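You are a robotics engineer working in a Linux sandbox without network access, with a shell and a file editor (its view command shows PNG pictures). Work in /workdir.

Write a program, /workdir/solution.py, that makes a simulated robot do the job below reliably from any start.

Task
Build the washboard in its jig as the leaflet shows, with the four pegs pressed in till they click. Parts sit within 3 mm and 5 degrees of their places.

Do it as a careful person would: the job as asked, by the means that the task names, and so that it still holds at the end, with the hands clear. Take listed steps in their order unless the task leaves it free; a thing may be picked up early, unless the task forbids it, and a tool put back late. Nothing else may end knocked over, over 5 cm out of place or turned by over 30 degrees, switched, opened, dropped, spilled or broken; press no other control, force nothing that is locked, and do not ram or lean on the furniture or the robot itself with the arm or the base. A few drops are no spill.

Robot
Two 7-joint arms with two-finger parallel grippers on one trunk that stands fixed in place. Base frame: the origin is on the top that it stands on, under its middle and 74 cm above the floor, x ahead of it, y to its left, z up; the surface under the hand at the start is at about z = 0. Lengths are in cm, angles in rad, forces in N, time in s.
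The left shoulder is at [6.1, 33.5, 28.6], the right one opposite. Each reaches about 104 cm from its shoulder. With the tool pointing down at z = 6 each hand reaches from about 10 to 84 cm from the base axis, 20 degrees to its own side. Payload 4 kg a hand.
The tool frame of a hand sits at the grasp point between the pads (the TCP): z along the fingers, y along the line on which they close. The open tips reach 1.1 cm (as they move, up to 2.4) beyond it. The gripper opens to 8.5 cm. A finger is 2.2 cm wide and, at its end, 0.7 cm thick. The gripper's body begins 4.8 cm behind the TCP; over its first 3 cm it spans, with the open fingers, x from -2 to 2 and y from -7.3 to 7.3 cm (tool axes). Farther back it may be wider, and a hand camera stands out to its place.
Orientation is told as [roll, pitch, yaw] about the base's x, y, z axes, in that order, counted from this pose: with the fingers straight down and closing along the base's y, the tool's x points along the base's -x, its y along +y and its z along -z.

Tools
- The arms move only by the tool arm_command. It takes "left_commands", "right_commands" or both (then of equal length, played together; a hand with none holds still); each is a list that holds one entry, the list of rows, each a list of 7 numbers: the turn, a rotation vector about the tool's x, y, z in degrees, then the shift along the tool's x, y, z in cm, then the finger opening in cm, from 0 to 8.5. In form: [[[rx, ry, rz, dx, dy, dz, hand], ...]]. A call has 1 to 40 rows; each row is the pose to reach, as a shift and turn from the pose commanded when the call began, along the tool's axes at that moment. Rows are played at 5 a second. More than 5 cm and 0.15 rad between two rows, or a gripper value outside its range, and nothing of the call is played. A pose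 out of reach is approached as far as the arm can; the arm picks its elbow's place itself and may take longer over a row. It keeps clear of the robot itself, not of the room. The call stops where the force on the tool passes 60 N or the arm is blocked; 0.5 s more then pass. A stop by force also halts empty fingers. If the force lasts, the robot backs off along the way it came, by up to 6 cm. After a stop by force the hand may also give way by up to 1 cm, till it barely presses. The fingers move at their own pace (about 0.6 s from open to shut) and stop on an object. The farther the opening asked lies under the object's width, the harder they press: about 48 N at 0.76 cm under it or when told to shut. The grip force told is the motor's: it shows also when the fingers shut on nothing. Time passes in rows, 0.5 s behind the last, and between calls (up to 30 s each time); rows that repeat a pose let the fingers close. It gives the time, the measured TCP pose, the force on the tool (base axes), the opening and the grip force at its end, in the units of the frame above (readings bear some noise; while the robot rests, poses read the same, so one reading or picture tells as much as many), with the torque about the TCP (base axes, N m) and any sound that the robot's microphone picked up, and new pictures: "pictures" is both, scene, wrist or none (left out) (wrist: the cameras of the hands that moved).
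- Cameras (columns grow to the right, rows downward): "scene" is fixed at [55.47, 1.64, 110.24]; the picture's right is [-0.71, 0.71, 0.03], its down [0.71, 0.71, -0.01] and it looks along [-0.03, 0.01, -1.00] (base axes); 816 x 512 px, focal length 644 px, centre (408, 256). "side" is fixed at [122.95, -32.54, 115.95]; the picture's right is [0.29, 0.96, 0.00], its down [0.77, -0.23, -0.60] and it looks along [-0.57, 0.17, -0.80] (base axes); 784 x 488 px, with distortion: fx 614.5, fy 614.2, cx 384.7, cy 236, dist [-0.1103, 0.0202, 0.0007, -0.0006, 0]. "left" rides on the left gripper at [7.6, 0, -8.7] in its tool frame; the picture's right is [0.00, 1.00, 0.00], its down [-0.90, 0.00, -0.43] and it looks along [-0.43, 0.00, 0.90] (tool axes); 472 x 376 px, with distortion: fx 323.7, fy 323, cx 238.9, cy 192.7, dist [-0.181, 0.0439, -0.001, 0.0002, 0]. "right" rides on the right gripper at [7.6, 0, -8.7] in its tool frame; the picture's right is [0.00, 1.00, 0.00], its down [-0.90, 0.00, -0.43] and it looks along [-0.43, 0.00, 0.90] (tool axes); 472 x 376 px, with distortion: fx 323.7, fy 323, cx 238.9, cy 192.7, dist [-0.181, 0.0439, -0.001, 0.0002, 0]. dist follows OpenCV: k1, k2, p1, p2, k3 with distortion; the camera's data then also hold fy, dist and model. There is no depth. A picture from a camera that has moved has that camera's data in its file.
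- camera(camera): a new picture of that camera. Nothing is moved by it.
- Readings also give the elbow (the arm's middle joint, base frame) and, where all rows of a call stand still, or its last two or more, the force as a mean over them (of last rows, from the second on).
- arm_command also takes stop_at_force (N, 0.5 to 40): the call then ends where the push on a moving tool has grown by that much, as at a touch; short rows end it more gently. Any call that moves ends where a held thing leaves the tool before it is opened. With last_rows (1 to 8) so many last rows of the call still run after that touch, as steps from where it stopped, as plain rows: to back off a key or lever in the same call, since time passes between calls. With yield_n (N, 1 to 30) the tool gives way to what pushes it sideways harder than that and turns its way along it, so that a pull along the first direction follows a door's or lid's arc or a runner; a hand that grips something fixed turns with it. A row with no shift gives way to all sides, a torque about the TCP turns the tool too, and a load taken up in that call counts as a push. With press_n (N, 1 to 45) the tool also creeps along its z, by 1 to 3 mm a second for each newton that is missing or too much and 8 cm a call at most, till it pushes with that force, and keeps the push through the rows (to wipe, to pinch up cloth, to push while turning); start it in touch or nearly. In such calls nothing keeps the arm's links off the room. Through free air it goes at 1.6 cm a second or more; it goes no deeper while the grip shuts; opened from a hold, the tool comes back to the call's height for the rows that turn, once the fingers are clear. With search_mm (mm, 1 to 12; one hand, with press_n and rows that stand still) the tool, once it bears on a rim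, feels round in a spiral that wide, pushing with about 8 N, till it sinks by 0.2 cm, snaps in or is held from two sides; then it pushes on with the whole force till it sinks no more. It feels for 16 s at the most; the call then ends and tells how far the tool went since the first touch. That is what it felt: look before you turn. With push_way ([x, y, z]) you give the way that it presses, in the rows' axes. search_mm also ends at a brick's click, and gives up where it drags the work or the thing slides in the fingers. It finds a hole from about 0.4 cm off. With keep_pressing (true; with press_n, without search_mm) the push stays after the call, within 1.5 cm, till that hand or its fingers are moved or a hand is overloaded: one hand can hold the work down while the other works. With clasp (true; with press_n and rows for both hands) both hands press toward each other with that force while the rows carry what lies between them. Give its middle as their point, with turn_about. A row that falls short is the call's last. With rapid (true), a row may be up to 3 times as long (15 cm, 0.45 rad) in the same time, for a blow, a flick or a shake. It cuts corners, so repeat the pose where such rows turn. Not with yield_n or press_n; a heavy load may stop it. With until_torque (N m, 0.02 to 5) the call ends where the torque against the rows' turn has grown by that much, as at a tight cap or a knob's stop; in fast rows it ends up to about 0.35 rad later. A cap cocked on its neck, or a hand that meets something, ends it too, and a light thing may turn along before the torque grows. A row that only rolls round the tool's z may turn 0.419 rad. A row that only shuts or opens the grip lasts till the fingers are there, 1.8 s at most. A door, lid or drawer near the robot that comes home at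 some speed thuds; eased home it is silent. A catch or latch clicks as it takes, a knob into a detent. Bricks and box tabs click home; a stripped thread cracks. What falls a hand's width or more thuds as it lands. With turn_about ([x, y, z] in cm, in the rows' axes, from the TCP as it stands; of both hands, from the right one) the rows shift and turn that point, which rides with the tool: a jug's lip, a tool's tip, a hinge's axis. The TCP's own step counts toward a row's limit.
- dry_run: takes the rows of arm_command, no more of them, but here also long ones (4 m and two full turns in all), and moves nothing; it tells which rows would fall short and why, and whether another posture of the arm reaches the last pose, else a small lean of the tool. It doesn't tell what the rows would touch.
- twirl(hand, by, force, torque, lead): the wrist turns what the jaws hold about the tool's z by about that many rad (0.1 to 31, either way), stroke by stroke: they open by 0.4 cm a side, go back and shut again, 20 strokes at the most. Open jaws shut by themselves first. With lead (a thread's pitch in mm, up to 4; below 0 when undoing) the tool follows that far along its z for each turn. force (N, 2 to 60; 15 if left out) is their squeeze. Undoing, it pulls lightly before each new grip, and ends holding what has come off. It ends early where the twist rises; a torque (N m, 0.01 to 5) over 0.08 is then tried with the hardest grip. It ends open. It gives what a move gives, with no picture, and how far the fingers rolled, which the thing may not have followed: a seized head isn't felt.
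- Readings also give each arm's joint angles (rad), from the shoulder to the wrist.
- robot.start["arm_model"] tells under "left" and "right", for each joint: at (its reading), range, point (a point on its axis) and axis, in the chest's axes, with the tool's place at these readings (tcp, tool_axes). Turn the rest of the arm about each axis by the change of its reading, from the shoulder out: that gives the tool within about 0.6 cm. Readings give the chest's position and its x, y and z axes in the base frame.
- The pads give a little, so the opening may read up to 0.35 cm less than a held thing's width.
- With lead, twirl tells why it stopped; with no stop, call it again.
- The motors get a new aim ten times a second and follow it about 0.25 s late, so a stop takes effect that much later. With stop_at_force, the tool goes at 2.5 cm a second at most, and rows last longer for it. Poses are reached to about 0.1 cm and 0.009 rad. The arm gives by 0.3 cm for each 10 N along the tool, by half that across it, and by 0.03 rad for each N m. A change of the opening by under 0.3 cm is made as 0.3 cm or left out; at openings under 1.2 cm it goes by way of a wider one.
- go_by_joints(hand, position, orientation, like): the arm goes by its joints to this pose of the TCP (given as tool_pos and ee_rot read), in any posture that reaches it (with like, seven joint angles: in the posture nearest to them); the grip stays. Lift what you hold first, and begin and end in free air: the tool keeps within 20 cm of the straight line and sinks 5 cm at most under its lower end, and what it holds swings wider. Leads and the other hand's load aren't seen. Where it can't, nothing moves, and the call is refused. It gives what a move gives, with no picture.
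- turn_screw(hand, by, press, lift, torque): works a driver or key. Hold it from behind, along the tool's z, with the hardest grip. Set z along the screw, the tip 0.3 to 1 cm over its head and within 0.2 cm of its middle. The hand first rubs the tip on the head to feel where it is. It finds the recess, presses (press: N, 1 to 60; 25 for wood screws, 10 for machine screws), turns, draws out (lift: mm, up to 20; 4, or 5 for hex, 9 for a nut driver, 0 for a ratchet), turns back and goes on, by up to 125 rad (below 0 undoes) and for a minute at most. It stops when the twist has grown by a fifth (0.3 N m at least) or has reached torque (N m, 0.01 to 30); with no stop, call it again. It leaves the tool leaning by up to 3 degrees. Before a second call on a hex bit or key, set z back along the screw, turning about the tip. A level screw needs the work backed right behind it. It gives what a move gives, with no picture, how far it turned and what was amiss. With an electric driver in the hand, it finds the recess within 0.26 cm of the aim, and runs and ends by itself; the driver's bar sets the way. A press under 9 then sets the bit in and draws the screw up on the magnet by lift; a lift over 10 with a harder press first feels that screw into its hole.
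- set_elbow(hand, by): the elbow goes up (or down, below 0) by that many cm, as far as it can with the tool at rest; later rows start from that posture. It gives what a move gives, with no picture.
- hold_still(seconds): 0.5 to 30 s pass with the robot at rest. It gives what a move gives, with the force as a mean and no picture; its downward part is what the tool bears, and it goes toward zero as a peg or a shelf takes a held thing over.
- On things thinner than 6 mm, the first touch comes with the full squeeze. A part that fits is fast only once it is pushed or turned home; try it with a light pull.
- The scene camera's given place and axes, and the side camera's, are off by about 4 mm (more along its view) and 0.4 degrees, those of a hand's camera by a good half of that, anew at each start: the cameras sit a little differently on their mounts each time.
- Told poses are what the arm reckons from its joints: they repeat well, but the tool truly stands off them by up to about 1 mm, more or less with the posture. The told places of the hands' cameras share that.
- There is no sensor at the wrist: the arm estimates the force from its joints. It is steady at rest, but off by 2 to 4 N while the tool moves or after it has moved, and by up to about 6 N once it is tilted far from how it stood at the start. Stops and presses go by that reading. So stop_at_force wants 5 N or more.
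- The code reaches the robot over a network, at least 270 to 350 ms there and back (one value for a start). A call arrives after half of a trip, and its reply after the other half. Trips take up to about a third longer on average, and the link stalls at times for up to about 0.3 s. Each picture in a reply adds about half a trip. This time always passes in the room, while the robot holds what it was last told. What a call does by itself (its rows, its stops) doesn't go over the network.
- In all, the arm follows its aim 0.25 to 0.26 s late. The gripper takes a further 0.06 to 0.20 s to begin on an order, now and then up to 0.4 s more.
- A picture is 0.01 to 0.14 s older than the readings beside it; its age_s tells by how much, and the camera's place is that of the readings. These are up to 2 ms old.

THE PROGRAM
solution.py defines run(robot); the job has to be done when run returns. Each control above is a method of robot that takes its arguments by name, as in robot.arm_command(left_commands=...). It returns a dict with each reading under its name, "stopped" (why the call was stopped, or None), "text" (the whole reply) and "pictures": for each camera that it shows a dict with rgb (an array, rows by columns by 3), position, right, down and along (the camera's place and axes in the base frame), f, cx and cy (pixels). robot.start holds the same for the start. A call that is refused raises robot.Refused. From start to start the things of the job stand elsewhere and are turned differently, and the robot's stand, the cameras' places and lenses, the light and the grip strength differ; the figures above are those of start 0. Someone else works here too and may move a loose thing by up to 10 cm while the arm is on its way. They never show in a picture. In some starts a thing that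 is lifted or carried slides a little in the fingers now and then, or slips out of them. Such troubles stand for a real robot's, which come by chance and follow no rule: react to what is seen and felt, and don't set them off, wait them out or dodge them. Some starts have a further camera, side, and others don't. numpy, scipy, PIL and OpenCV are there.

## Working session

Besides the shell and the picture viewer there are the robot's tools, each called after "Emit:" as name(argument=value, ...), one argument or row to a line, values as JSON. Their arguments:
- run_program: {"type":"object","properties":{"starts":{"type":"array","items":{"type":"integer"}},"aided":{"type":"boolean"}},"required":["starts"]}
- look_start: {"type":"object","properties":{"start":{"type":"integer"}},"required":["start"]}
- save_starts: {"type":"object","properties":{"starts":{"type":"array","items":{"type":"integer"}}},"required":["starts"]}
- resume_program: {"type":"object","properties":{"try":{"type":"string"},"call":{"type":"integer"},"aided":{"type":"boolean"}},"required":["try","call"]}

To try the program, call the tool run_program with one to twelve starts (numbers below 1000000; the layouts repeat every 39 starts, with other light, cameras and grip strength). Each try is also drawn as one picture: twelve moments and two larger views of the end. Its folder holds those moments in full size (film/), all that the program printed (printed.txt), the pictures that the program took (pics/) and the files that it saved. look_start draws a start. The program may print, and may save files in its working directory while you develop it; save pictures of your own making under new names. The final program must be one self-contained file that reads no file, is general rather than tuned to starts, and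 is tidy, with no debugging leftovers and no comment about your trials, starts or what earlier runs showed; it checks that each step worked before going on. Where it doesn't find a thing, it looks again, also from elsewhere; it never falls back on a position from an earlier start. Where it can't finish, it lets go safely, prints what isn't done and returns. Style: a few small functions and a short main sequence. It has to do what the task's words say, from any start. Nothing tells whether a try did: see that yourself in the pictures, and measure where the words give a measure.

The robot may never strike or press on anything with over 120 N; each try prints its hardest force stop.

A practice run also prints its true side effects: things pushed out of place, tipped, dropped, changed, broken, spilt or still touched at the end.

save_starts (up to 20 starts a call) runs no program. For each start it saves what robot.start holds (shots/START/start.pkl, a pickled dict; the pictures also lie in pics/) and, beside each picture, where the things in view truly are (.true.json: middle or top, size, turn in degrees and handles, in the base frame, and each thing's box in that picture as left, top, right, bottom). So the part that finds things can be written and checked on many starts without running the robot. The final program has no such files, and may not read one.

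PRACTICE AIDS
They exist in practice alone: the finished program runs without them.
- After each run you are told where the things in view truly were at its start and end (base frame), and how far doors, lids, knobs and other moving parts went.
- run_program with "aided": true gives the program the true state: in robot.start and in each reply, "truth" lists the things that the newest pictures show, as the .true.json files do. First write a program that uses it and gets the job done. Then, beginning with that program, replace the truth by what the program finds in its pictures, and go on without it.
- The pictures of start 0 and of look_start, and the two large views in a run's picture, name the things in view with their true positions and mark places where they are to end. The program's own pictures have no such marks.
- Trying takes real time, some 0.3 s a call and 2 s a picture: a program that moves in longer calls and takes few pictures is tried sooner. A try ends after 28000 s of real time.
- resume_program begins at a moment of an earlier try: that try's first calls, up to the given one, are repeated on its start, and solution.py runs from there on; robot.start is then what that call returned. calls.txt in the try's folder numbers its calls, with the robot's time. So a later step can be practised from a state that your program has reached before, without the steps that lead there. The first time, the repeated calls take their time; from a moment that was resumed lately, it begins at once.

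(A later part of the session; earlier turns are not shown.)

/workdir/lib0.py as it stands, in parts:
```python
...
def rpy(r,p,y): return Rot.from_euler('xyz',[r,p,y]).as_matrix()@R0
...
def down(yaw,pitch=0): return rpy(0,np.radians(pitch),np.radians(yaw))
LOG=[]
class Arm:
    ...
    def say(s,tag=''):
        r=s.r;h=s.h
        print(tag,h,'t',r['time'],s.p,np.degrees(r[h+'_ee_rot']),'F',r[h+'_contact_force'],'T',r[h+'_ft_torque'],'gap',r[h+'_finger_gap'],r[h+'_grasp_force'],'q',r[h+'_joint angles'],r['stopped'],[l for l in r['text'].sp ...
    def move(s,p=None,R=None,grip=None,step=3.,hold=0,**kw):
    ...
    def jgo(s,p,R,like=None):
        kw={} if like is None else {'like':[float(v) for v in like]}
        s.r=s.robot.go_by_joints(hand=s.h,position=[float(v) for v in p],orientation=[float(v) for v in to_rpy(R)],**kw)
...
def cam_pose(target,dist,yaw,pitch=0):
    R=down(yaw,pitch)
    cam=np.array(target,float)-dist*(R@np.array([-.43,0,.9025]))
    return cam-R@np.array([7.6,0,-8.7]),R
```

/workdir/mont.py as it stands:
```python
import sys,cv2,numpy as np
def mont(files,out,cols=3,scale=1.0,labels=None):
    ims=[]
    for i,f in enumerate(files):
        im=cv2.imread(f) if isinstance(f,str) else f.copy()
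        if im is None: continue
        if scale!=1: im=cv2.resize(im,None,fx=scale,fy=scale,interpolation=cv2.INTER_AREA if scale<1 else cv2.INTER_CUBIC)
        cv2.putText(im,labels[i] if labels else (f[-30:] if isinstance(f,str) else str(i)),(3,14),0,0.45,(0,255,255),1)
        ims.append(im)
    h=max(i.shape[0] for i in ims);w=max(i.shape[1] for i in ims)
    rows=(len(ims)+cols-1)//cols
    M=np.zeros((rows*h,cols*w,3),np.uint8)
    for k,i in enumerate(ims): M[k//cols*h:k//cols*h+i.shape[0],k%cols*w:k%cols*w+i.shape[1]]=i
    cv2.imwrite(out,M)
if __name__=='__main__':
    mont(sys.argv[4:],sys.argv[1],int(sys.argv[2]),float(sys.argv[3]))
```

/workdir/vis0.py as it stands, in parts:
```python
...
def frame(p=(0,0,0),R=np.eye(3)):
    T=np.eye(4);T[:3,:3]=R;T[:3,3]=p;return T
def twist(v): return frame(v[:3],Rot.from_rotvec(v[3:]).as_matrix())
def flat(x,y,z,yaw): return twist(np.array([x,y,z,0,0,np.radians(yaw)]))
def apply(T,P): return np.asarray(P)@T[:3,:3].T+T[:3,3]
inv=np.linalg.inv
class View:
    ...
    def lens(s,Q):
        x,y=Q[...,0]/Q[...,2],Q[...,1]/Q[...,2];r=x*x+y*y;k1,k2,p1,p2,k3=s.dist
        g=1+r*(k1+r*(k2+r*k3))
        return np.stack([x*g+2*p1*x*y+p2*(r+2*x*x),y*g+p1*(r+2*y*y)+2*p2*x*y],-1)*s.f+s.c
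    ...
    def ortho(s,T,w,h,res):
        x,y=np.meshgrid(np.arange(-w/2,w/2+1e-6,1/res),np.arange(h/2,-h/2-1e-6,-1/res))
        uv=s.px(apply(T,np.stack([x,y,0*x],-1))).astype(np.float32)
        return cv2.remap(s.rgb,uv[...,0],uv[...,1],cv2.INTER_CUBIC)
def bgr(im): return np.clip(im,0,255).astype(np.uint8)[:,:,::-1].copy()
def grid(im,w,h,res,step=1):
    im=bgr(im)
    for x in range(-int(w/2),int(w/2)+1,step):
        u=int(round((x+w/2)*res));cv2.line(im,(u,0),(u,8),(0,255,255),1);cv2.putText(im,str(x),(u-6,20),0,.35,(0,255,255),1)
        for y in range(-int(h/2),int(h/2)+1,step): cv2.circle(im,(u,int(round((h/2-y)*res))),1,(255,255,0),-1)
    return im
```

View /workdir/v/a.png

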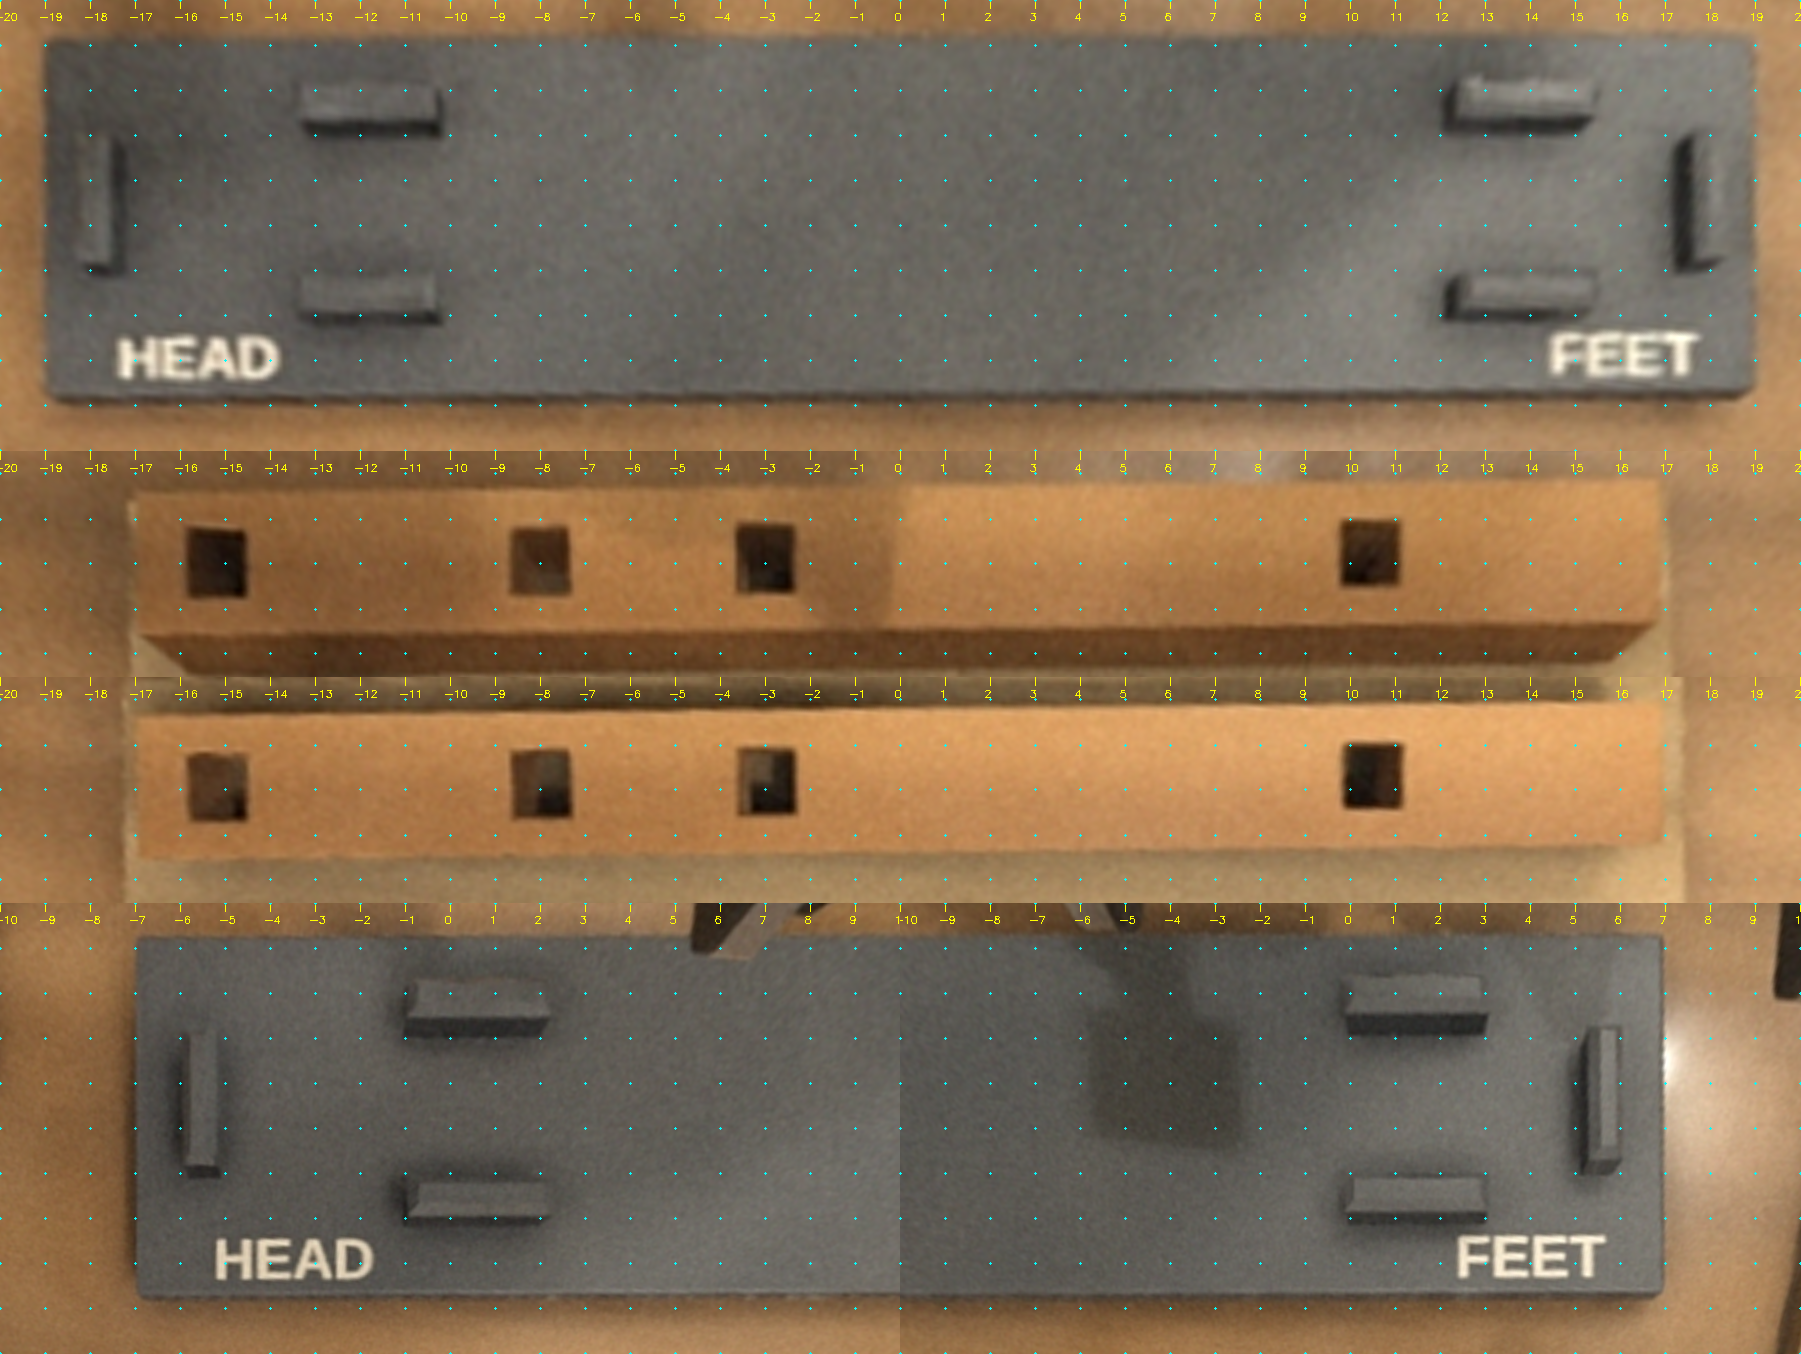

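```bash
cd /workdir; python3 - <<'E'
from vis0 import *
from mont import mont
L=pickle.load(open('runs/004_start6/log.pkl','rb'))
V=[View(l[1]) for l in L]
ims=[]
T=flat(46.3,-36.2,0,90)
for i,z in ((18,17.8),(18,15.9),(16,17.8),(19,17.8)):
    ims.append(grid(V[i].ortho(T@flat(0,0,z,0),5,5,80),5,5,80))
side=frame((0,0,0),np.array([[0,0,1],[1,0,0],[0,1,0.]]))
for i,x,z in ((17,1.2,15.5),(17,.6,15.5),(17,1.2,3),(16,1.2,15.5)):
    ims.append(grid(V[i].ortho(T@flat(x,0,z,0)@side,5,5,80),5,5,80))
mont(ims,'v/a.png',4)
E
```

```text
(no output)
```

View /workdir/v/a.png

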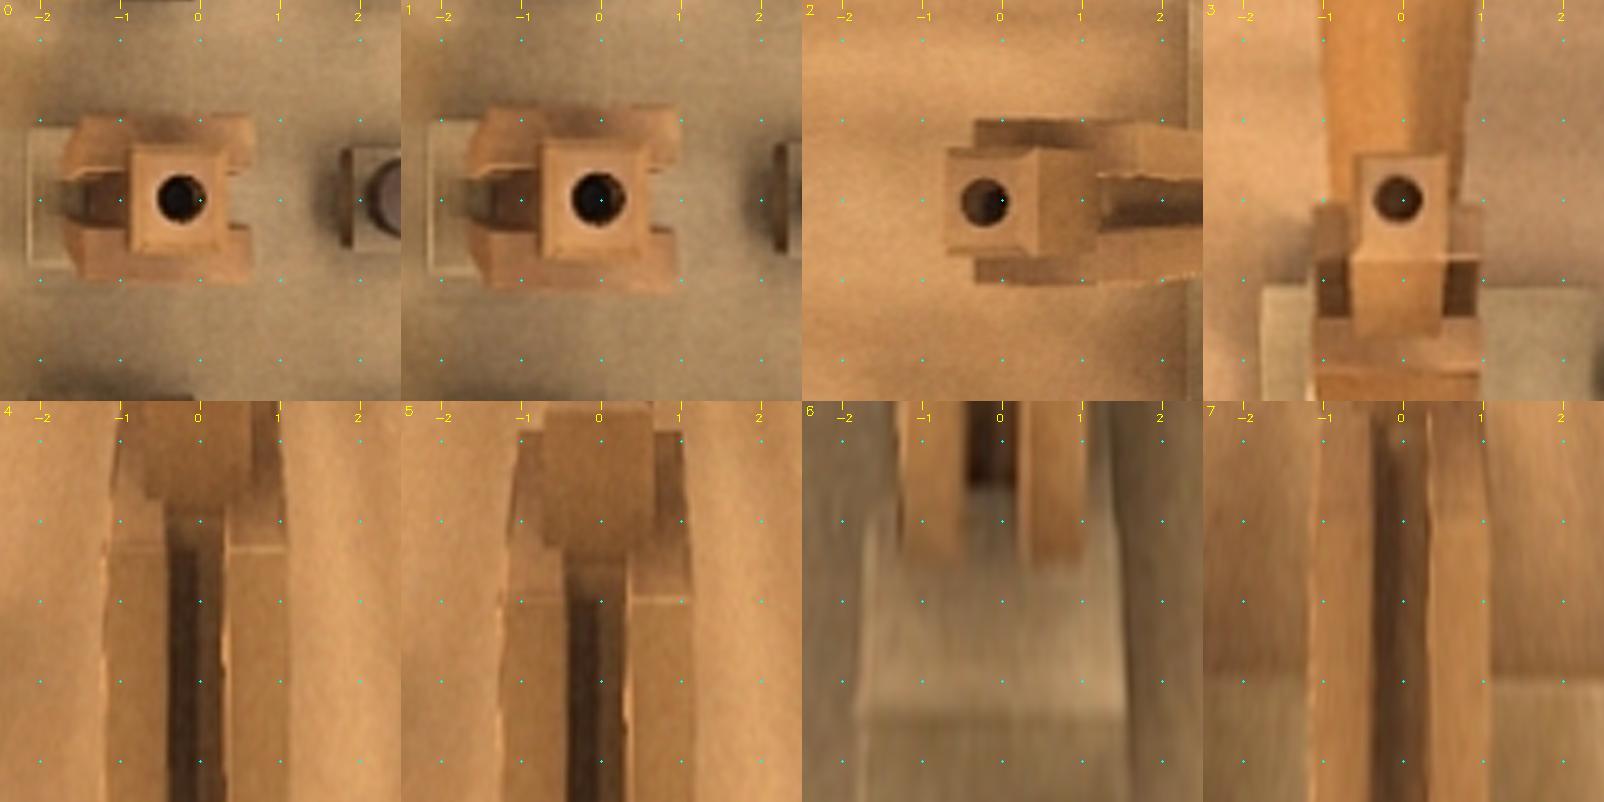

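```bash
cd /workdir; cat >> vis0.py <<'E'
class Shape:
    def __init__(s): s.pts=np.zeros((0,3));s.tan=np.zeros((0,3));s.dark=np.zeros((0,3));s.solids=[]
    def line(s,a,b,n,dark=(0,0,0)):
        a,b=np.array(a,float),np.array(b,float)
        k=((np.arange(n)+1)/(n+1))[:,None]
        s.pts=np.r_[s.pts,a+k*(b-a)];s.tan=np.r_[s.tan,np.tile((b-a)/np.linalg.norm(b-a),(n,1))];s.dark=np.r_[s.dark,np.tile(dark,(n,1))]
    def rect(s,c,hx,hy,nx,ny,dark=0):
        c=np.array(c,float)
        for g in (-1,1):
            s.line(c+[-hx,g*hy,0],c+[hx,g*hy,0],nx,(0,-g*dark,0));s.line(c+[g*hx,-hy,0],c+[g*hx,hy,0],ny,(-g*dark,0,0))
    def circle(s,c,r,n,dark=0):
        a=np.arange(n)*2*np.pi/n;e=np.c_[np.cos(a),np.sin(a),0*a]
        s.pts=np.r_[s.pts,c+r*e];s.tan=np.r_[s.tan,np.cross([0,0,1],e)];s.dark=np.r_[s.dark,-dark*e]
    def solid(s,c,h): s.solids.append((np.array(c,float),np.array(h,float)))
def hidden(eye,P,solids):
    out=np.zeros(len(P),bool);d=P-eye;d=np.where(np.abs(d)<1e-9,1e-9,d)
    for c,h in solids:
        a,b=(c-h+.01-eye)/d,(c+h-.01-eye)/d
        t0,t1=np.minimum(a,b).max(1),np.maximum(a,b).min(1)
        out|=(t0<t1)&(t0<1)&(t1>0)
    return out
CAM=frame([7.6,0,-8.7],np.array([[0,1,0],[-.9025,0,-.4307],[-.4307,0,.9025]]).T)
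def finger_solids(g):
    tip=2.4-1.3*(g/8.5)**2
    return [(np.array([0,k*y,z]),np.array(h)) for k in (-1,1) for y,z,h in ((g/2+.5,tip-2.4,(1.2,.55,2.5)),(g/2+2.3,tip-6,(2.,2.3,2.7)))]
def edges(view,shape,T,reach,gap=None):
    Q=apply(T,shape.pts);uv=view.lens(Q);h,w=view.rgb.shape[:2]
    ok=(Q[:,2]>2)&(np.hypot(Q[:,0],Q[:,1])<1.2*Q[:,2])&(uv>3).all(1)&(uv<[w-4,h-4]).all(1)&~hidden(inv(T)[:3,3],shape.pts,shape.solids)
    if gap is not None: ok&=~hidden(CAM[:3,3],apply(CAM,Q),finger_solids(gap))
    i=np.flatnonzero(ok)
    if not len(i): return i,np.zeros((0,2)),np.zeros((0,2)),np.zeros(0)
    uv=uv[i];t=view.lens(apply(T,shape.pts[i]+.01*shape.tan[i]))-uv;t/=np.linalg.norm(t,axis=1)[:,None]+1e-12
    n=t[:,::-1]*[1,-1]
    side=np.sign(((view.lens(apply(T,shape.pts[i]+.01*shape.dark[i]))-uv)*n).sum(1))
    o=np.arange(-reach-1.5,reach+1.6,.5)
    g=(uv[:,None,None]+o[None,:,None,None]*n[:,None,None]+np.array([-1.5,0,1.5])[None,None,:,None]*t[:,None,None]).astype(np.float32).reshape(len(i),-1,2)
    if not hasattr(view,'soft'): view.soft=cv2.GaussianBlur(view.rgb,(0,0),.6)
    prof=cv2.remap(view.soft,g[...,0],g[...,1],cv2.INTER_CUBIC,borderMode=cv2.BORDER_REPLICATE).reshape(len(i),len(o),3,3).mean(2)
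    d=prof[:,2:]-prof[:,:-2];o=o[1:-1];grey=d.mean(2)
    m=np.sqrt(grey**2+3*((d-grey[...,None])**2).mean(2))
    m=np.where(side[:,None]*grey>0,0,m)
    peak=(m[:,1:-1]>=m[:,2:])&(m[:,1:-1]>m[:,:-2])
    sc=np.sqrt(m[:,1:-1])*peak*np.exp(-.5*(o[1:-1]/reach)**2)
    k=sc.argmax(1)+1;r=np.arange(len(i));a,b,c=m[r,k-1],m[r,k],m[r,k+1]
    off=o[k]+.25*(a-c)/np.minimum(a-2*b+c,-1e-6)*(sc.max(1)>0)
    return i,uv+off[:,None]*n,n,np.clip((b-1.5)/8,0,1)*(sc.max(1)>0)
def align(sight,spread,reaches=(8,4,2,2),x=None):
    spread=np.array(spread,float);x=np.zeros(len(spread)) if x is None else np.array(x,float)
    for reach in reaches:
        M=[edges(v,sh,T,reach,g) for v,sh,T,g in sight(x)];w=np.concatenate([m[3] for m in M])
        def res(x): return np.concatenate([((v.lens(apply(T,sh.pts[i]))-uv)*n).sum(1) for (v,sh,T,g),(i,uv,n,_) in zip(sight(x),M)])
        r=res(x);J=np.array([(res(x+1e-3*spread*e)-r)/1e-3 for e in np.eye(len(x))]).T
        d=np.zeros(len(x))
        for sc in np.geomspace(reach/2,max(.3,reach/8),8):
            W=w/(1+((r+J@d)/sc)**2)**2/.5**2
            H=J.T@(W[:,None]*J)+np.eye(len(x))
            d=-np.linalg.solve(H,J.T@(W*r)+x/spread)
        x=x+d*spread;r=r+J@d
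    good=(np.abs(r)<.7)&(w>.2)
    return x,dict(n=len(r),frac=round(good.mean(),2) if len(r) else 0,rms=round(r[good].std(),3) if good.any() else 9,sd=np.sqrt(np.diag(inv(H)))*spread,r=r,w=w,M=M)
def draw(v,items,z=3):
    im=cv2.resize(bgr(v.rgb),None,fx=z,fy=z,interpolation=cv2.INTER_CUBIC)
    for sh,T,g in items:
        i,uv,n,w=edges(v,sh,T,2,g);p=v.lens(apply(T,sh.pts[i]))
        for a,b,c in zip(p,uv,w):
            cv2.circle(im,tuple(((a+.5)*z*16-8).astype(int)),20,(0,255,0) if np.linalg.norm(a-b)<.7 and c>.2 else (255,0,255),-1,cv2.LINE_AA,4)
    return im
def leg_shape(m=(-15.2,-8,-3,10.5),a=.675,b=.775):
    s=Shape();s.rect([0,0,1],17,1.6,40,5)
    for x in m: s.rect([x,0,1],a,b,4,4,1)
    s.solid([0,0,0],[17,1.6,1]);return s
def jig_shape(h=.8):
    s=Shape();s.rect([0,0,h],19,4,40,10,1);s.rect([0,0,0],19,4,40,10,1);s.solid([0,0,h/2],[19,4,h/2]);return s
def rail_shape(body=6.5,top=8.4,hx=1.2,hy=1.2,gw=.38,hole=.31,tx=.6,ty=.7):
    s=Shape()
    for kx in (-1,1):
        for ky in (-1,1):
            s.line([kx*hx,ky*hy,-body],[kx*hx,ky*hy,body],16);s.line([kx*hx,ky*gw,-body],[kx*hx,ky*gw,body],16,(0,-ky,0))
            for kz in (-1,1):
                s.line([kx*hx,ky*gw,kz*body],[kx*hx,ky*hy,kz*body],3);s.line([kx*tx,ky*ty,kz*body],[kx*tx,ky*ty,kz*top],4)
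            s.line([-hx,ky*hy,kx*body],[hx,ky*hy,kx*body],6)
        s.solid([0,kx*(hy+gw)/2,0],[hx,(hy-gw)/2,body]);s.circle([0,0,kx*top],hole,12,1)
    s.solid([0,0,0],[tx,ty,top]);return s
E
cat > ba1.py <<'E'
from vis0 import *
from mont import mont
L=pickle.load(open('runs/004_start6/log.pkl','rb'))
V=[View(l[1]) for l in L]
print(inv(frame(L[7][2],L[7][3]))@V[7].told)
J0=flat(45.2,-1.9,0,96);A0=flat(59.5,-3.4,1.8,94);B0=flat(66.1,-2.9,1.8,94)
def sight(x):
    out=[];leg=leg_shape(np.array([-15.2,-8,-3,10.5])+x[15:19],.675+x[19],.775+x[20]);jig=jig_shape(.8+x[21])
    for k,i in enumerate((7,8,9,10,11)):
        C=inv(frame(x[22+3*k:25+3*k])@V[i].told@twist(x[:6]))
        for T,p,sh in ((J0,x[6:9],jig),(A0,x[9:12],leg),(B0,x[12:15],leg)):
            out.append((V[i],sh,C@T@flat(p[0],p[1],0,p[2]),8.5))
    return out
x,q=align(sight,[.2]*3+[.004]*3+[.1,.1,.5]*3+[.1]*7+[.04]*15,(6,4,2,2,2))
print(x[:6],x[6:15],x[15:22],x[22:].reshape(-1,3),q['sd'][:22],q['frac'],q['rms'],sep='\n')
R0=[flat(xx,-36.2,9.4,90) for xx in (39.9,46.3,52.7,59.1)]
def sight2(x):
    out=[];sh=rail_shape(*(np.array([6.5,8.4,1.2,1.2,.38,.31,.6,.7])+x[6:14]))
    for k,i in enumerate(range(15,21)):
        C=inv(frame(x[14+3*k:17+3*k])@V[i].told@twist(x[:6]))
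        for T in R0: out.append((V[i],sh,C@T,8.5))
    return out
x,q=align(sight2,[.2]*3+[.004]*3+[.1]*8+[.04]*18,(8,6,4,2,2,2))
print(x[:6],np.array([6.5,8.4,1.2,1.2,.38,.31,.6,.7])+x[6:14],x[14:].reshape(-1,3),q['sd'][:14],q['frac'],q['rms'],sep='\n')
S=sight2(x)
mont([draw(V[i],[s[1:] for s in S if s[0] is V[i]],2) for i in (16,17)],'v/a.png',2)
E
time python3 ba1.py
```

```text
[[-0.001 -0.904 -0.428  7.507]
 [ 1.    -0.001 -0.     0.092]
 [-0.    -0.428  0.904 -8.735]
 [ 0.     0.     0.     1.   ]]
[ 0.008 -0.149 -0.17   0.    -0.003  0.005]
[ 0.015  0.078 -0.188  0.004 -0.018  0.213 -0.011 -0.009  0.189]
[-0.007  0.022  0.025  0.046 -0.008 -0.012 -0.021]
[[ 0.02   0.032 -0.003]
 [-0.003  0.011 -0.013]
 [-0.039 -0.022  0.004]
 [ 0.015 -0.007  0.023]
 [ 0.015 -0.015 -0.007]]
[0.063 0.058 0.034 0.001 0.001 0.001 0.058 0.057 0.081 0.056 0.056 0.08  0.057 0.056 0.079 0.013 0.014 0.015 0.017 0.004 0.004 0.024]
0.79
0.194
[ 0.043 -0.221 -0.242 -0.004 -0.003 -0.003]
[6.492 8.4   1.178 1.183 0.382 0.29  0.604 0.707]
[[-0.034  0.058 -0.007]
 [-0.02   0.068  0.013]
 [-0.045  0.025 -0.011]
 [ 0.043  0.079  0.041]
 [-0.097  0.047  0.03 ]
 [-0.106  0.115 -0.072]]
[0.018 0.02  0.02  0.    0.    0.    0.011 0.012 0.002 0.002 0.003 0.002 0.004 0.005]
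0.82
0.289
real	0m1.557s
user	0m2.552s
sys	0m0.144s
```

View /workdir/v/a.png

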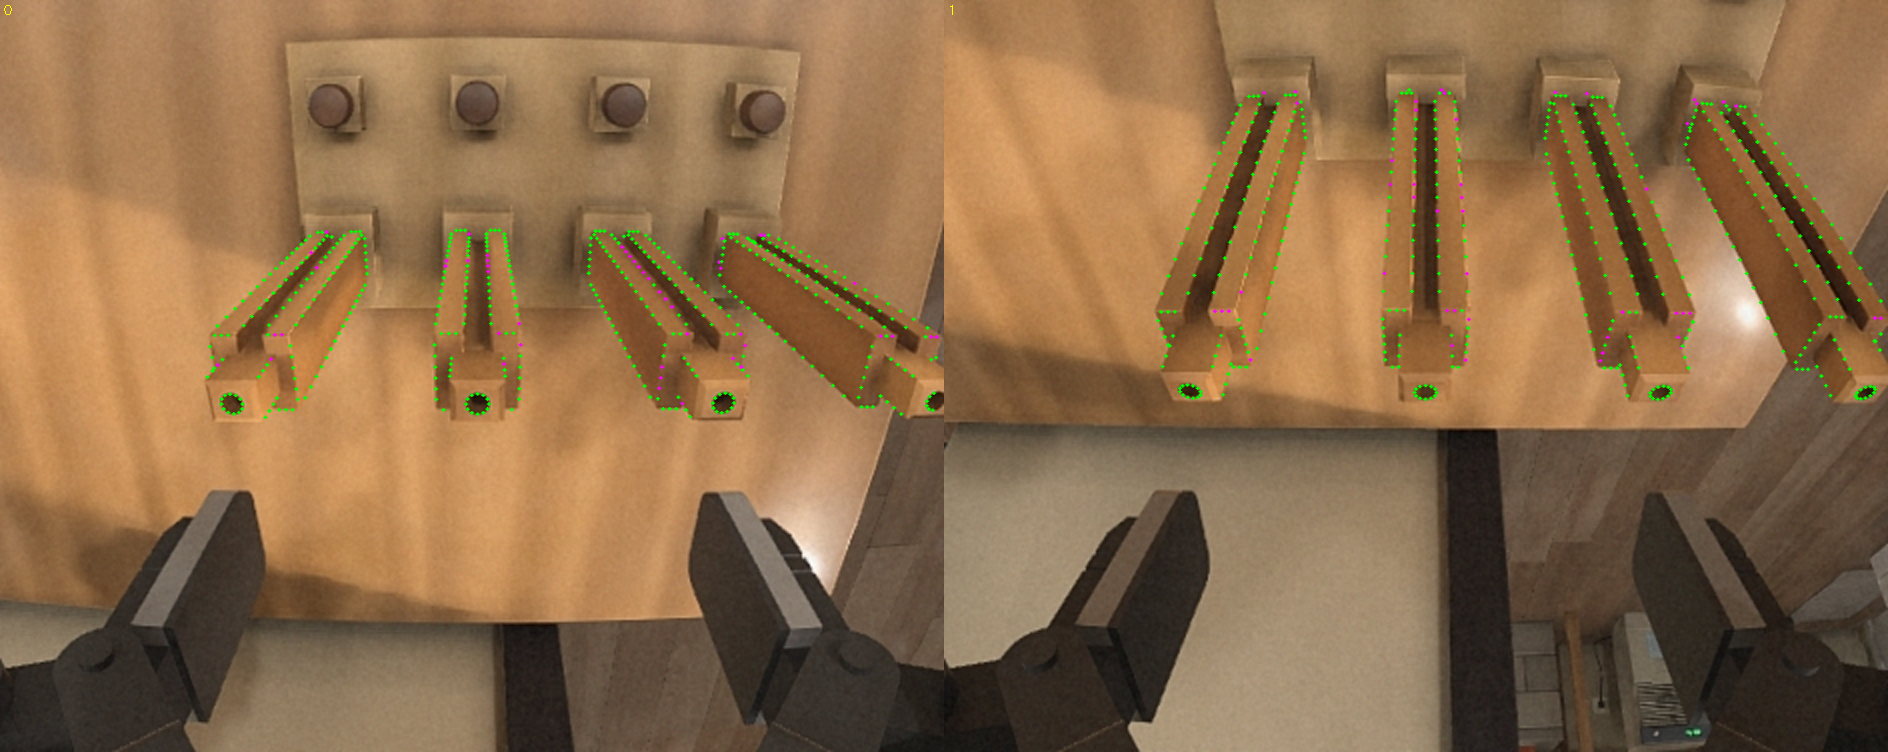

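```bash
cd /workdir; cat lib0.py > solution.py; cat >> solution.py <<'E'
def run(robot):
    L=Arm(robot,'left');Rr=Arm(robot,'right')
    Rr.move(Rr.p+[0,0,8]);L.move(L.p+[0,20,4])
    Rr.jgo([50,-22,30],down(0),like=[.25,.5,0,1.4,0,1.2,2.9]);Rr.say()
    # left camera looks horizontally along -y at right hand
    p,R=cam_pose([50,-22,36],28,-90,-64);L.move([50,20,36],down(90))
    p,R=cam_pose([50,-22,36],28,-90,-64)
    L.move([50,20,36],down(180));L.move([50,15,36],down(-90));L.say();L.move(p,R);L.say()
    def shot(n):
        r=robot.camera(camera='left');LOG.append((n,r['pictures']['left'],np.array(r['right_tool_pos']),rpy(*r['right_ee_rot']),np.array(r['left_tool_pos']),rpy(*r['left_ee_rot'])));pickle.dump(LOG,open('log.pkl','wb'));return r
    r=shot('a');print(r['text'])
    Rr.move([50,-22,30],down(-90));
    for g in (8.5,4.5,2.5,0):
        Rr.move(grip=g,hold=4);Rr.say();shot('g%s'%g)
    Rr.move([50,-22,30],down(-180));shot('b')
    Rr.move([50,-22,22],down(-180));shot('c')
    Rr.move([50,-22,22],down(-90));shot('d')
    T=np.array([46,-10,20.]);R=down(-90)
    L.move([45,30,36],down(-90))
    for d in ([0,0,0],[0,0,0],[0,0,0],[.05,0,0],[.1,0,0],[.1,.05,0],[.1,.05,-5],[.1,.05,-5],[0,0,-5]):
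        Rr.move(T+d,R);e1=np.r_[Rr.p-T-d,np.degrees(Rot.from_matrix(Rr.R@R.T).as_rotvec())]
        Rr.r=robot.hold_still(seconds=.5);print(d,e1,np.r_[Rr.p-T-d,np.degrees(Rot.from_matrix(Rr.R@R.T).as_rotvec())],Rr.r['right_contact_force'])
E
```

```text
(no output)
```

Emit:
run_program(
  starts=[12],
)

```text
start 12: the program crashed; ended at 33 s after 8 calls; force stops 0; side effects: none; picture: runs/006_start12/film.png
truly, at the start (base frame, cm): washboard jig middle [46.0, -3.0, 1.0], turned 90.0 degrees; washboard leg middle [65.5, -0.6, 1.8], turned 90.0 degrees; washboard leg middle [58.9, -0.6, 1.8], turned 90.0 degrees; washboard rail middle [59.1, -36.2, 9.4], turned 90.0 degrees; washboard rail middle [52.7, -36.2, 9.4], turned 90.0 degrees; washboard rail middle [46.3, -36.2, 9.4], turned 90.0 degrees; washboard rail middle [39.9, -36.2, 9.4], turned 90.0 degrees; head board middle [52.3, 29.6, 7.3], turned 95.0 degrees; ribbed panel middle [44.1, 28.9, 7.3], turned 95.0 degrees; peg middle [59.1, -29.4, 2.2], turned 90.0 degrees; peg middle [52.7, -29.4, 2.2], turned 90.0 degrees; peg middle [46.3, -29.4, 2.2], turned 90.0 degrees; peg middle [39.9, -29.4, 2.2], turned 90.0 degrees; washboard leaflet middle [20.3, -3.7, 13.3], turned 102.0 degrees; rail board middle [49.5, -33.0, 1.5], turned 90.0 degrees; leg board middle [62.2, -0.6, 0.4], turned 90.0 degrees
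truly, at the end (base frame, cm): washboard jig middle [46.0, -3.0, 1.0], turned 90.0 degrees; washboard leg middle [65.5, -0.6, 1.8], turned 90.0 degrees; washboard leg middle [58.9, -0.6, 1.8], turned 90.0 degrees; washboard rail middle [59.1, -36.2, 9.4], turned 90.0 degrees; washboard rail middle [52.7, -36.2, 9.4], turned 90.0 degrees; washboard rail middle [46.3, -36.2, 9.4], turned 90.0 degrees; washboard rail middle [39.9, -36.2, 9.4], turned 90.0 degrees; head board middle [52.3, 29.6, 7.3], turned 95.0 degrees; ribbed panel middle [44.1, 28.9, 7.3], turned 95.0 degrees; peg middle [59.1, -29.4, 2.2], turned 90.0 degrees; peg middle [52.7, -29.4, 2.2], turned 90.0 degrees; peg middle [46.3, -29.4, 2.2], turned 90.0 degrees; peg middle [39.9, -29.4, 2.2], turned 90.0 degrees; rail board middle [49.5, -33.0, 1.5], turned 90.0 degrees; leg board middle [62.2, -0.6, 0.4], turned 90.0 degrees; washboard leaflet middle [20.3, -3.7, 13.3], turned 102.0 degrees
 right t 20.1 [ 50.01 -21.98  30.02] [-0.11  0.06 -0.29] F [-0.4, -0.6, 1.1] T [0.15, -0.08, -0.05] gap 8.51 0.0 q [0.143, 0.365, -0.145, 1.433, 0.054, 1.349, 2.845] None []
 left t 29.8 [50.08 15.06 36.01] [  0.23  -0.17 -90.01] F [-0.2, 0.5, -0.9] T [-0.13, -0.03, -0.01] gap 8.51 0.1 q [0.909, 0.473, 0.913, 1.22, -0.372, 1.611, -1.642] None []
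 left t 32.3 [49.97 -5.15 39.27] [ -0.4  -63.88 -89.9 ] F [-1.2, 0.5, 2.7] T [-0.02, -0.22, 0.28] gap 8.51 0.1 q [0.625, 0.456, 0.585, 1.63, -1.412, 1.412, -1.169] None []
Traceback (most recent call last):
  File "solution.py", line 50, in run
    r=shot('a');print(r['text'])
  File "solution.py", line 49, in shot
    r=robot.camera(camera='left');LOG.append((n,r['pictures']['left'],np.array(r['right_tool_pos']),rpy(*r['right_ee_rot']),np.array(r['left_tool_pos']),rpy(*r['left_ee_rot'])));pickle.dump(LOG,open('log.pkl','wb'));return r
                                                                               ~^^^^^^^^^^^^^^^^^^
KeyError: 'right_tool_pos'
```

```bash
cd /workdir; python3 - <<'E'
s=open('solution.py').read()
s=s.replace("r=robot.camera(camera='left');LOG.append((n,r['pictures']['left'],","r=robot.hold_still(seconds=.5);c=robot.camera(camera='left');print(n,{k:v for k,v in c.items() if k!='pictures'} if n=='a' else '');LOG.append((n,c['pictures']['left'],")
s=s.replace("r=shot('a');print(r['text'])","r=shot('a');print(list(r))")
open('solution.py','w').write(s)
E
```

```text
(no output)
```

Emit:
run_program(
  starts=[12],
)

```text
start 12: the program ran to its end; ended at 92 s after 50 calls; force stops 0; side effects: none; picture: runs/007_start12/film.png
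truly, at the start (base frame, cm): washboard jig middle [46.0, -3.0, 1.0], turned 90.0 degrees; washboard leg middle [65.5, -0.6, 1.8], turned 90.0 degrees; washboard leg middle [58.9, -0.6, 1.8], turned 90.0 degrees; washboard rail middle [59.1, -36.2, 9.4], turned 90.0 degrees; washboard rail middle [52.7, -36.2, 9.4], turned 90.0 degrees; washboard rail middle [46.3, -36.2, 9.4], turned 90.0 degrees; washboard rail middle [39.9, -36.2, 9.4], turned 90.0 degrees; head board middle [52.3, 29.6, 7.3], turned 95.0 degrees; ribbed panel middle [44.1, 28.9, 7.3], turned 95.0 degrees; peg middle [59.1, -29.4, 2.2], turned 90.0 degrees; peg middle [52.7, -29.4, 2.2], turned 90.0 degrees; peg middle [46.3, -29.4, 2.2], turned 90.0 degrees; peg middle [39.9, -29.4, 2.2], turned 90.0 degrees; washboard leaflet middle [20.3, -3.7, 13.3], turned 102.0 degrees; rail board middle [49.5, -33.0, 1.5], turned 90.0 degrees; leg board middle [62.2, -0.6, 0.4], turned 90.0 degrees
truly, at the end (base frame, cm): washboard jig middle [46.0, -3.0, 1.0], turned 90.0 degrees; washboard leg middle [65.5, -0.6, 1.8], turned 90.0 degrees; washboard leg middle [58.9, -0.6, 1.8], turned 90.0 degrees; washboard rail middle [59.1, -36.2, 9.4], turned 90.0 degrees; washboard rail middle [52.7, -36.2, 9.4], turned 90.0 degrees; washboard rail middle [46.3, -36.2, 9.4], turned 90.0 degrees; washboard rail middle [39.9, -36.2, 9.4], turned 90.0 degrees; head board middle [52.3, 29.6, 7.3], turned 95.0 degrees; ribbed panel middle [44.1, 28.9, 7.3], turned 95.0 degrees; peg middle [59.1, -29.4, 2.2], turned 90.0 degrees; peg middle [52.7, -29.4, 2.2], turned 90.0 degrees; peg middle [46.3, -29.4, 2.2], turned 90.0 degrees; peg middle [39.9, -29.4, 2.2], turned 90.0 degrees; leg board middle [62.2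, -0.6, 0.4], turned 90.0 degrees; washboard leaflet middle [20.3, -3.7, 13.3], turned 102.0 degrees; rail board middle [49.5, -33.0, 1.5], turned 90.0 degrees
8] None []
 left t 30.2 [50.01 15.05 36.  ] [ -0.11   0.   -89.78] F [1.9, 0.4, 0.6] T [0.05, 0.37, -0.04] gap 8.51 0.1 q [0.902, 0.473, 0.901, 1.216, -0.367, 1.616, -1.649] None []
 left t 32.6 [49.96 -5.09 39.41] [  0.4  -64.11 -90.7 ] F [-0.5, 0.9, 1.6] T [-0.04, -0.11, 0.27] gap 8.51 0.0 q [0.623, 0.452, 0.583, 1.632, -1.412, 1.412, -1.162] None []
a {'stopped': None, 'text': 'taken', 'taken': ''}
['stopped', 'text', 'time', 'left_tool_pos', 'left_ee_rot', 'left_contact_force', 'left_mean force', 'left_ft_torque', 'left_finger_gap', 'left_grasp_force', 'left_joint angles', 'left_elbow', 'right_tool_pos', 'right_ee_rot', 'right_contact_force', 'right_mean force', 'right_ft_torque', 'right_finger_gap', 'right_grasp_force', 'right_joint angles', 'right_elbow', 'chest position', 'chest axes', 'pictures']
 right t 39.5 [ 50.06 -22.03  30.  ] [ -0.23   0.23 -89.5 ] F [-0.2, -0.2, 0.9] T [-0.03, -0.04, -0.04] gap 8.51 0.1 q [0.358, 0.36, 0.175, 1.44, -0.066, 1.351, 1.4] None []
g8.5 
 right t 43.5 [ 50.06 -22.03  30.  ] [ -0.23   0.23 -89.5 ] F [-0.3, -0.3, 0.9] T [-0.01, -0.05, -0.04] gap 4.51 0.0 q [0.358, 0.36, 0.175, 1.44, -0.066, 1.351, 1.4] None []
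g4.5 
 right t 47.5 [ 50.06 -22.03  30.  ] [ -0.23   0.23 -89.5 ] F [-0.2, -0.3, 0.9] T [-0.01, -0.04, -0.03] gap 2.53 0.1 q [0.358, 0.36, 0.175, 1.44, -0.066, 1.351, 1.4] None []
g2.5 
 right t 51.5 [ 50.06 -22.03  30.  ] [ -0.23   0.23 -89.5 ] F [-0.3, -0.2, 1.0] T [-0.02, -0.05, -0.04] gap 0.0 26.2 q [0.358, 0.36, 0.175, 1.44, -0.066, 1.351, 1.4] None []
g0 
b 
c 
d 
[0, 0, 0] [-0.07  0.1   0.07 -0.11  0.11 -0.18] [-0.02  0.03  0.07  0.    0.11 -0.18] [0.5, -1.6, 1.7]
[0, 0, 0] [-0.05  0.01 -0.02 -0.    0.11  0.33] [-0.05  0.02 -0.01 -0.    0.11  0.33] [-0.7, -2.0, 0.9]
[0, 0, 0] [ 0.   -0.1  -0.04  0.    0.11 -0.18] [ 0.   -0.09 -0.03  0.    0.11 -0.18] [-0.3, -1.9, 1.4]
[0.05, 0, 0] [-0.01  0.07  0.06  0.    0.11 -0.18] [-0.01  0.06  0.07  0.    0.11 -0.18] [0.0, -2.0, -0.8]
[0.1, 0, 0] [ 0.08 -0.02  0.02  0.23 -0.23  0.22] [ 0.09 -0.02 -0.01  0.11 -0.06  0.1 ] [-0.8, -1.5, 1.5]
[0.1, 0.05, 0] [-0.04  0.01  0.01  0.11 -0.06  0.1 ] [-0.03  0.    0.01  0.11 -0.06  0.1 ] [0.1, -1.6, 1.7]
[0.1, 0.05, -5] [ 0.02 -0.02  0.01  0.11 -0.06  0.1 ] [-0.01 -0.02  0.01  0.11 -0.06  0.1 ] [0.6, -0.4, -0.3]
[0.1, 0.05, -5] [-0.01 -0.02  0.01  0.11 -0.06  0.1 ] [-0.01 -0.02  0.01  0.11 -0.06  0.1 ] [0.6, -0.4, -0.2]
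[0, 0, -5] [ 0.02  0.1  -0.02 -0.29  0.   -0.18] [ 0.02  0.08 -0.03 -0.29  0.   -0.18] [-0.1, -1.3, 0.1]
```

```bash
cd /workdir; python3 - <<'E'
from vis0 import *
from mont import mont
L=pickle.load(open('runs/007_start12/log.pkl','rb'))
ims=[]
for n,pic,p,R,pl,Rl in L:
    v=View(pic);T=frame(p,R)
    print(n,(inv(frame(pl,Rl))@v.told)[:3].round(4).tolist()) if n in 'ac' else 0
    if n in ('a','b','c'): P=frame((0,0,-7),np.array([[1,0,0],[0,0,-1],[0,1,0.]]).T)
    else: P=frame((0,0,-7),np.array([[0,1,0],[0,0,-1],[-1,0,0.]]).T)
    im=bgr(v.ortho(T@P,22,24,21))
    for x in range(-10,11,2):
        for z in range(-18,5,2): cv2.circle(im,(int((x+11)*21),int((z+19)*21)),2 if x==0 or z==0 else 1,(0,255,255),-1)
    ims.append(im)
mont(ims,'v/a.png',4,labels=[l[0] for l in L])
E
```

```text
a [[0.0004, -0.9032, -0.4292, 7.5141], [1.0, 0.0005, -0.0001, 0.0155], [0.0003, -0.4292, 0.9032, -8.6586]]
c [[0.0004, -0.9032, -0.4292, 7.5185], [1.0, 0.0005, -0.0001, 0.0155], [0.0003, -0.4292, 0.9032, -8.6676]]
```

View /workdir/v/a.png

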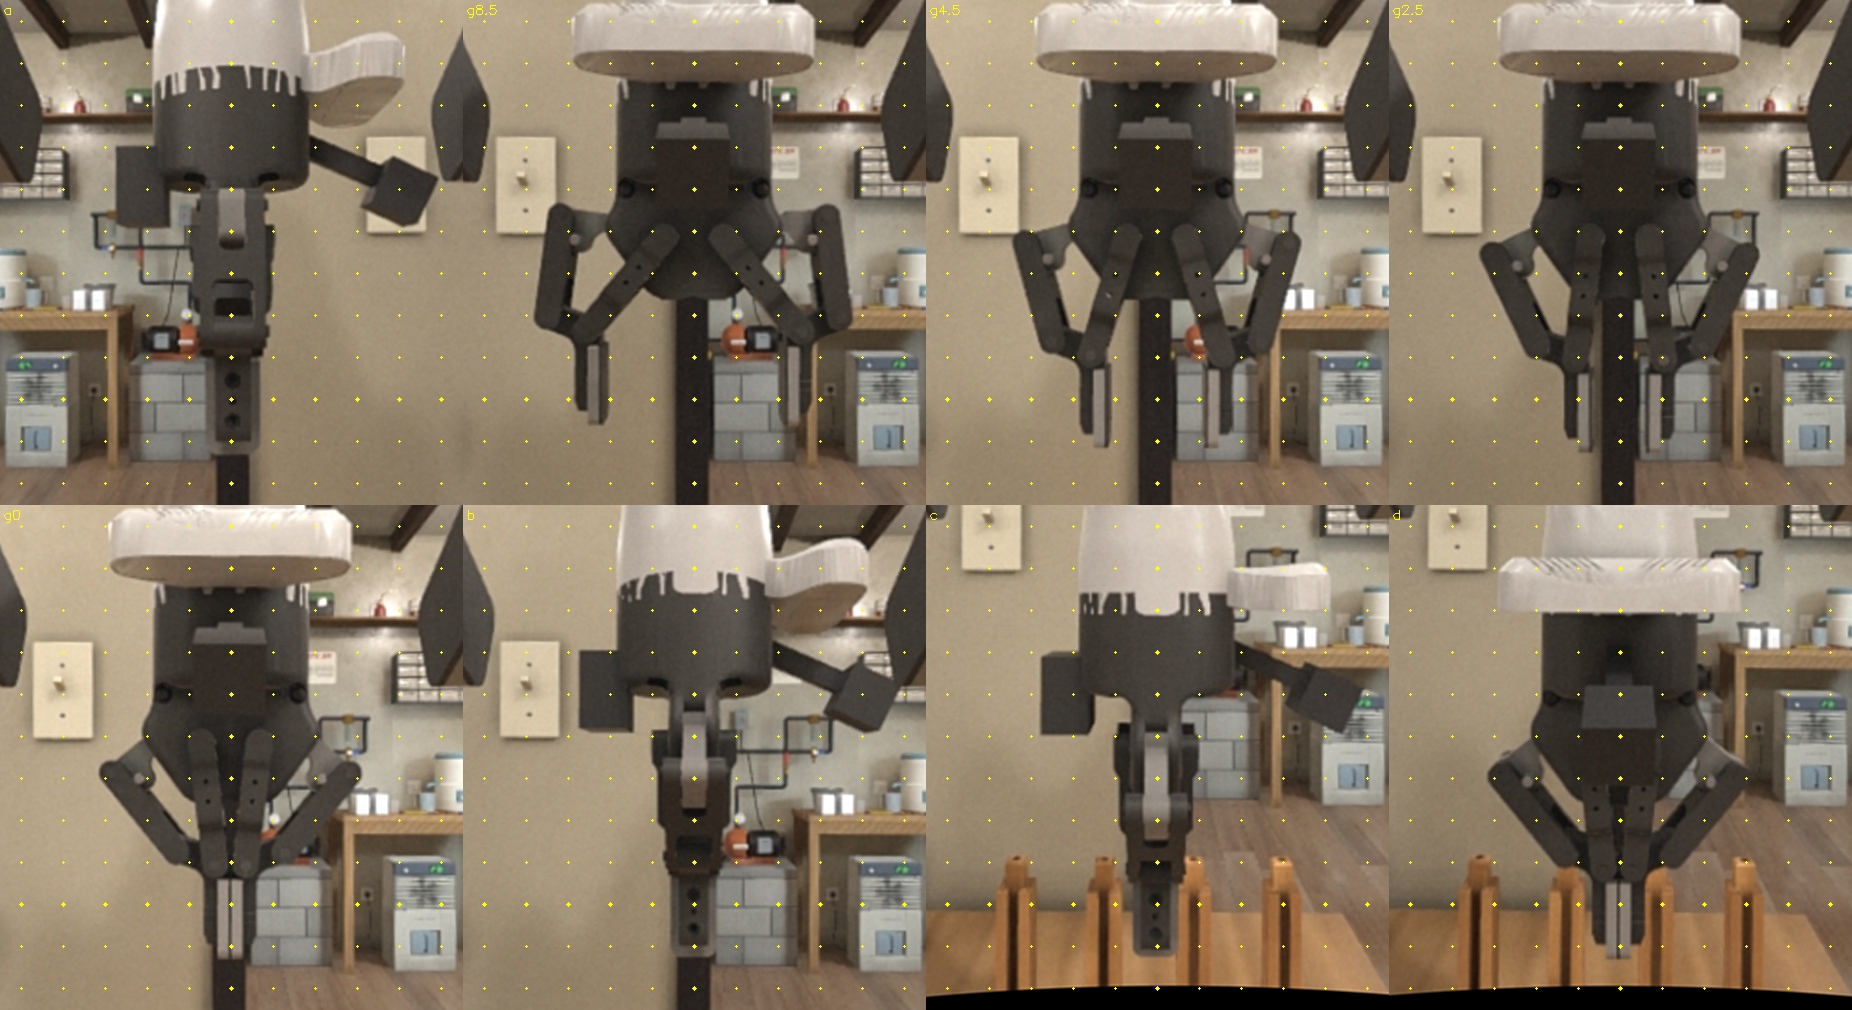

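```bash
cd /workdir; cat lib0.py > solution.py; cat >> solution.py <<'E'
def run(robot):
    np.set_printoptions(precision=3,suppress=True,linewidth=200)
    L=Arm(robot,'left');A=Arm(robot,'right')
    A.move(A.p+[0,0,8]);L.move(L.p+[0,30,4])
    A.move([46,-10,30],down(-90));A.move([46,-10,20])
    A.r=robot.hold_still(seconds=1)
    p0=A.p;R=A.R;tot=np.zeros(6);q0=np.array(A.r['right_joint angles'])
    out=[]
    def step(d,n=1,hold=0,tag=''):
        nonlocal tot
        d=np.array(d,float);tot=tot+d
        rows=[[*map(float,d*(k+1)/n),8.5] for k in range(n)];rows+=[rows[-1]]*hold
        t0=A.r['time']
        A.r=robot.arm_command(right_commands=[rows])
        e=np.r_[np.degrees(Rot.from_matrix(R.T@A.R).as_rotvec()),R.T@(A.p-p0)]
        print(tag,'cmd',tot,'err',e-tot,'dq',((np.array(A.r['right_joint angles'])-q0)*1000).round().astype(int),'dt %.1f'%(A.r['time']-t0))
    for k in range(3): step([0,0,0,0,0,0],tag='zero')
    for k in range(6): step([0,0,0,.03,0,0],tag='x')
    for k in range(6): step([0,0,0,-.03,0,0],tag='-x')
    for k in range(6): step([0,0,0,0,.03,0],tag='y')
    for k in range(6): step([0,0,0,0,-.03,0],tag='-y')
    for k in range(4): step([0,0,.15,0,0,0],tag='rz')
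    for k in range(4): step([0,0,-.15,0,0,0],tag='-rz')
    for k in range(3):
        step([0,0,0,0,0,-2],2,tag='up');step([0,0,0,0,0,2],2,tag='down')
    for k in range(3):
        step([0,0,0,0,0,-2],2,5,tag='uph');step([0,0,0,0,0,2],8,5,tag='downh')
    for k in range(8): step([0,0,0,0,0,.25],1,tag='z')
E
```

```text
(no output)
```

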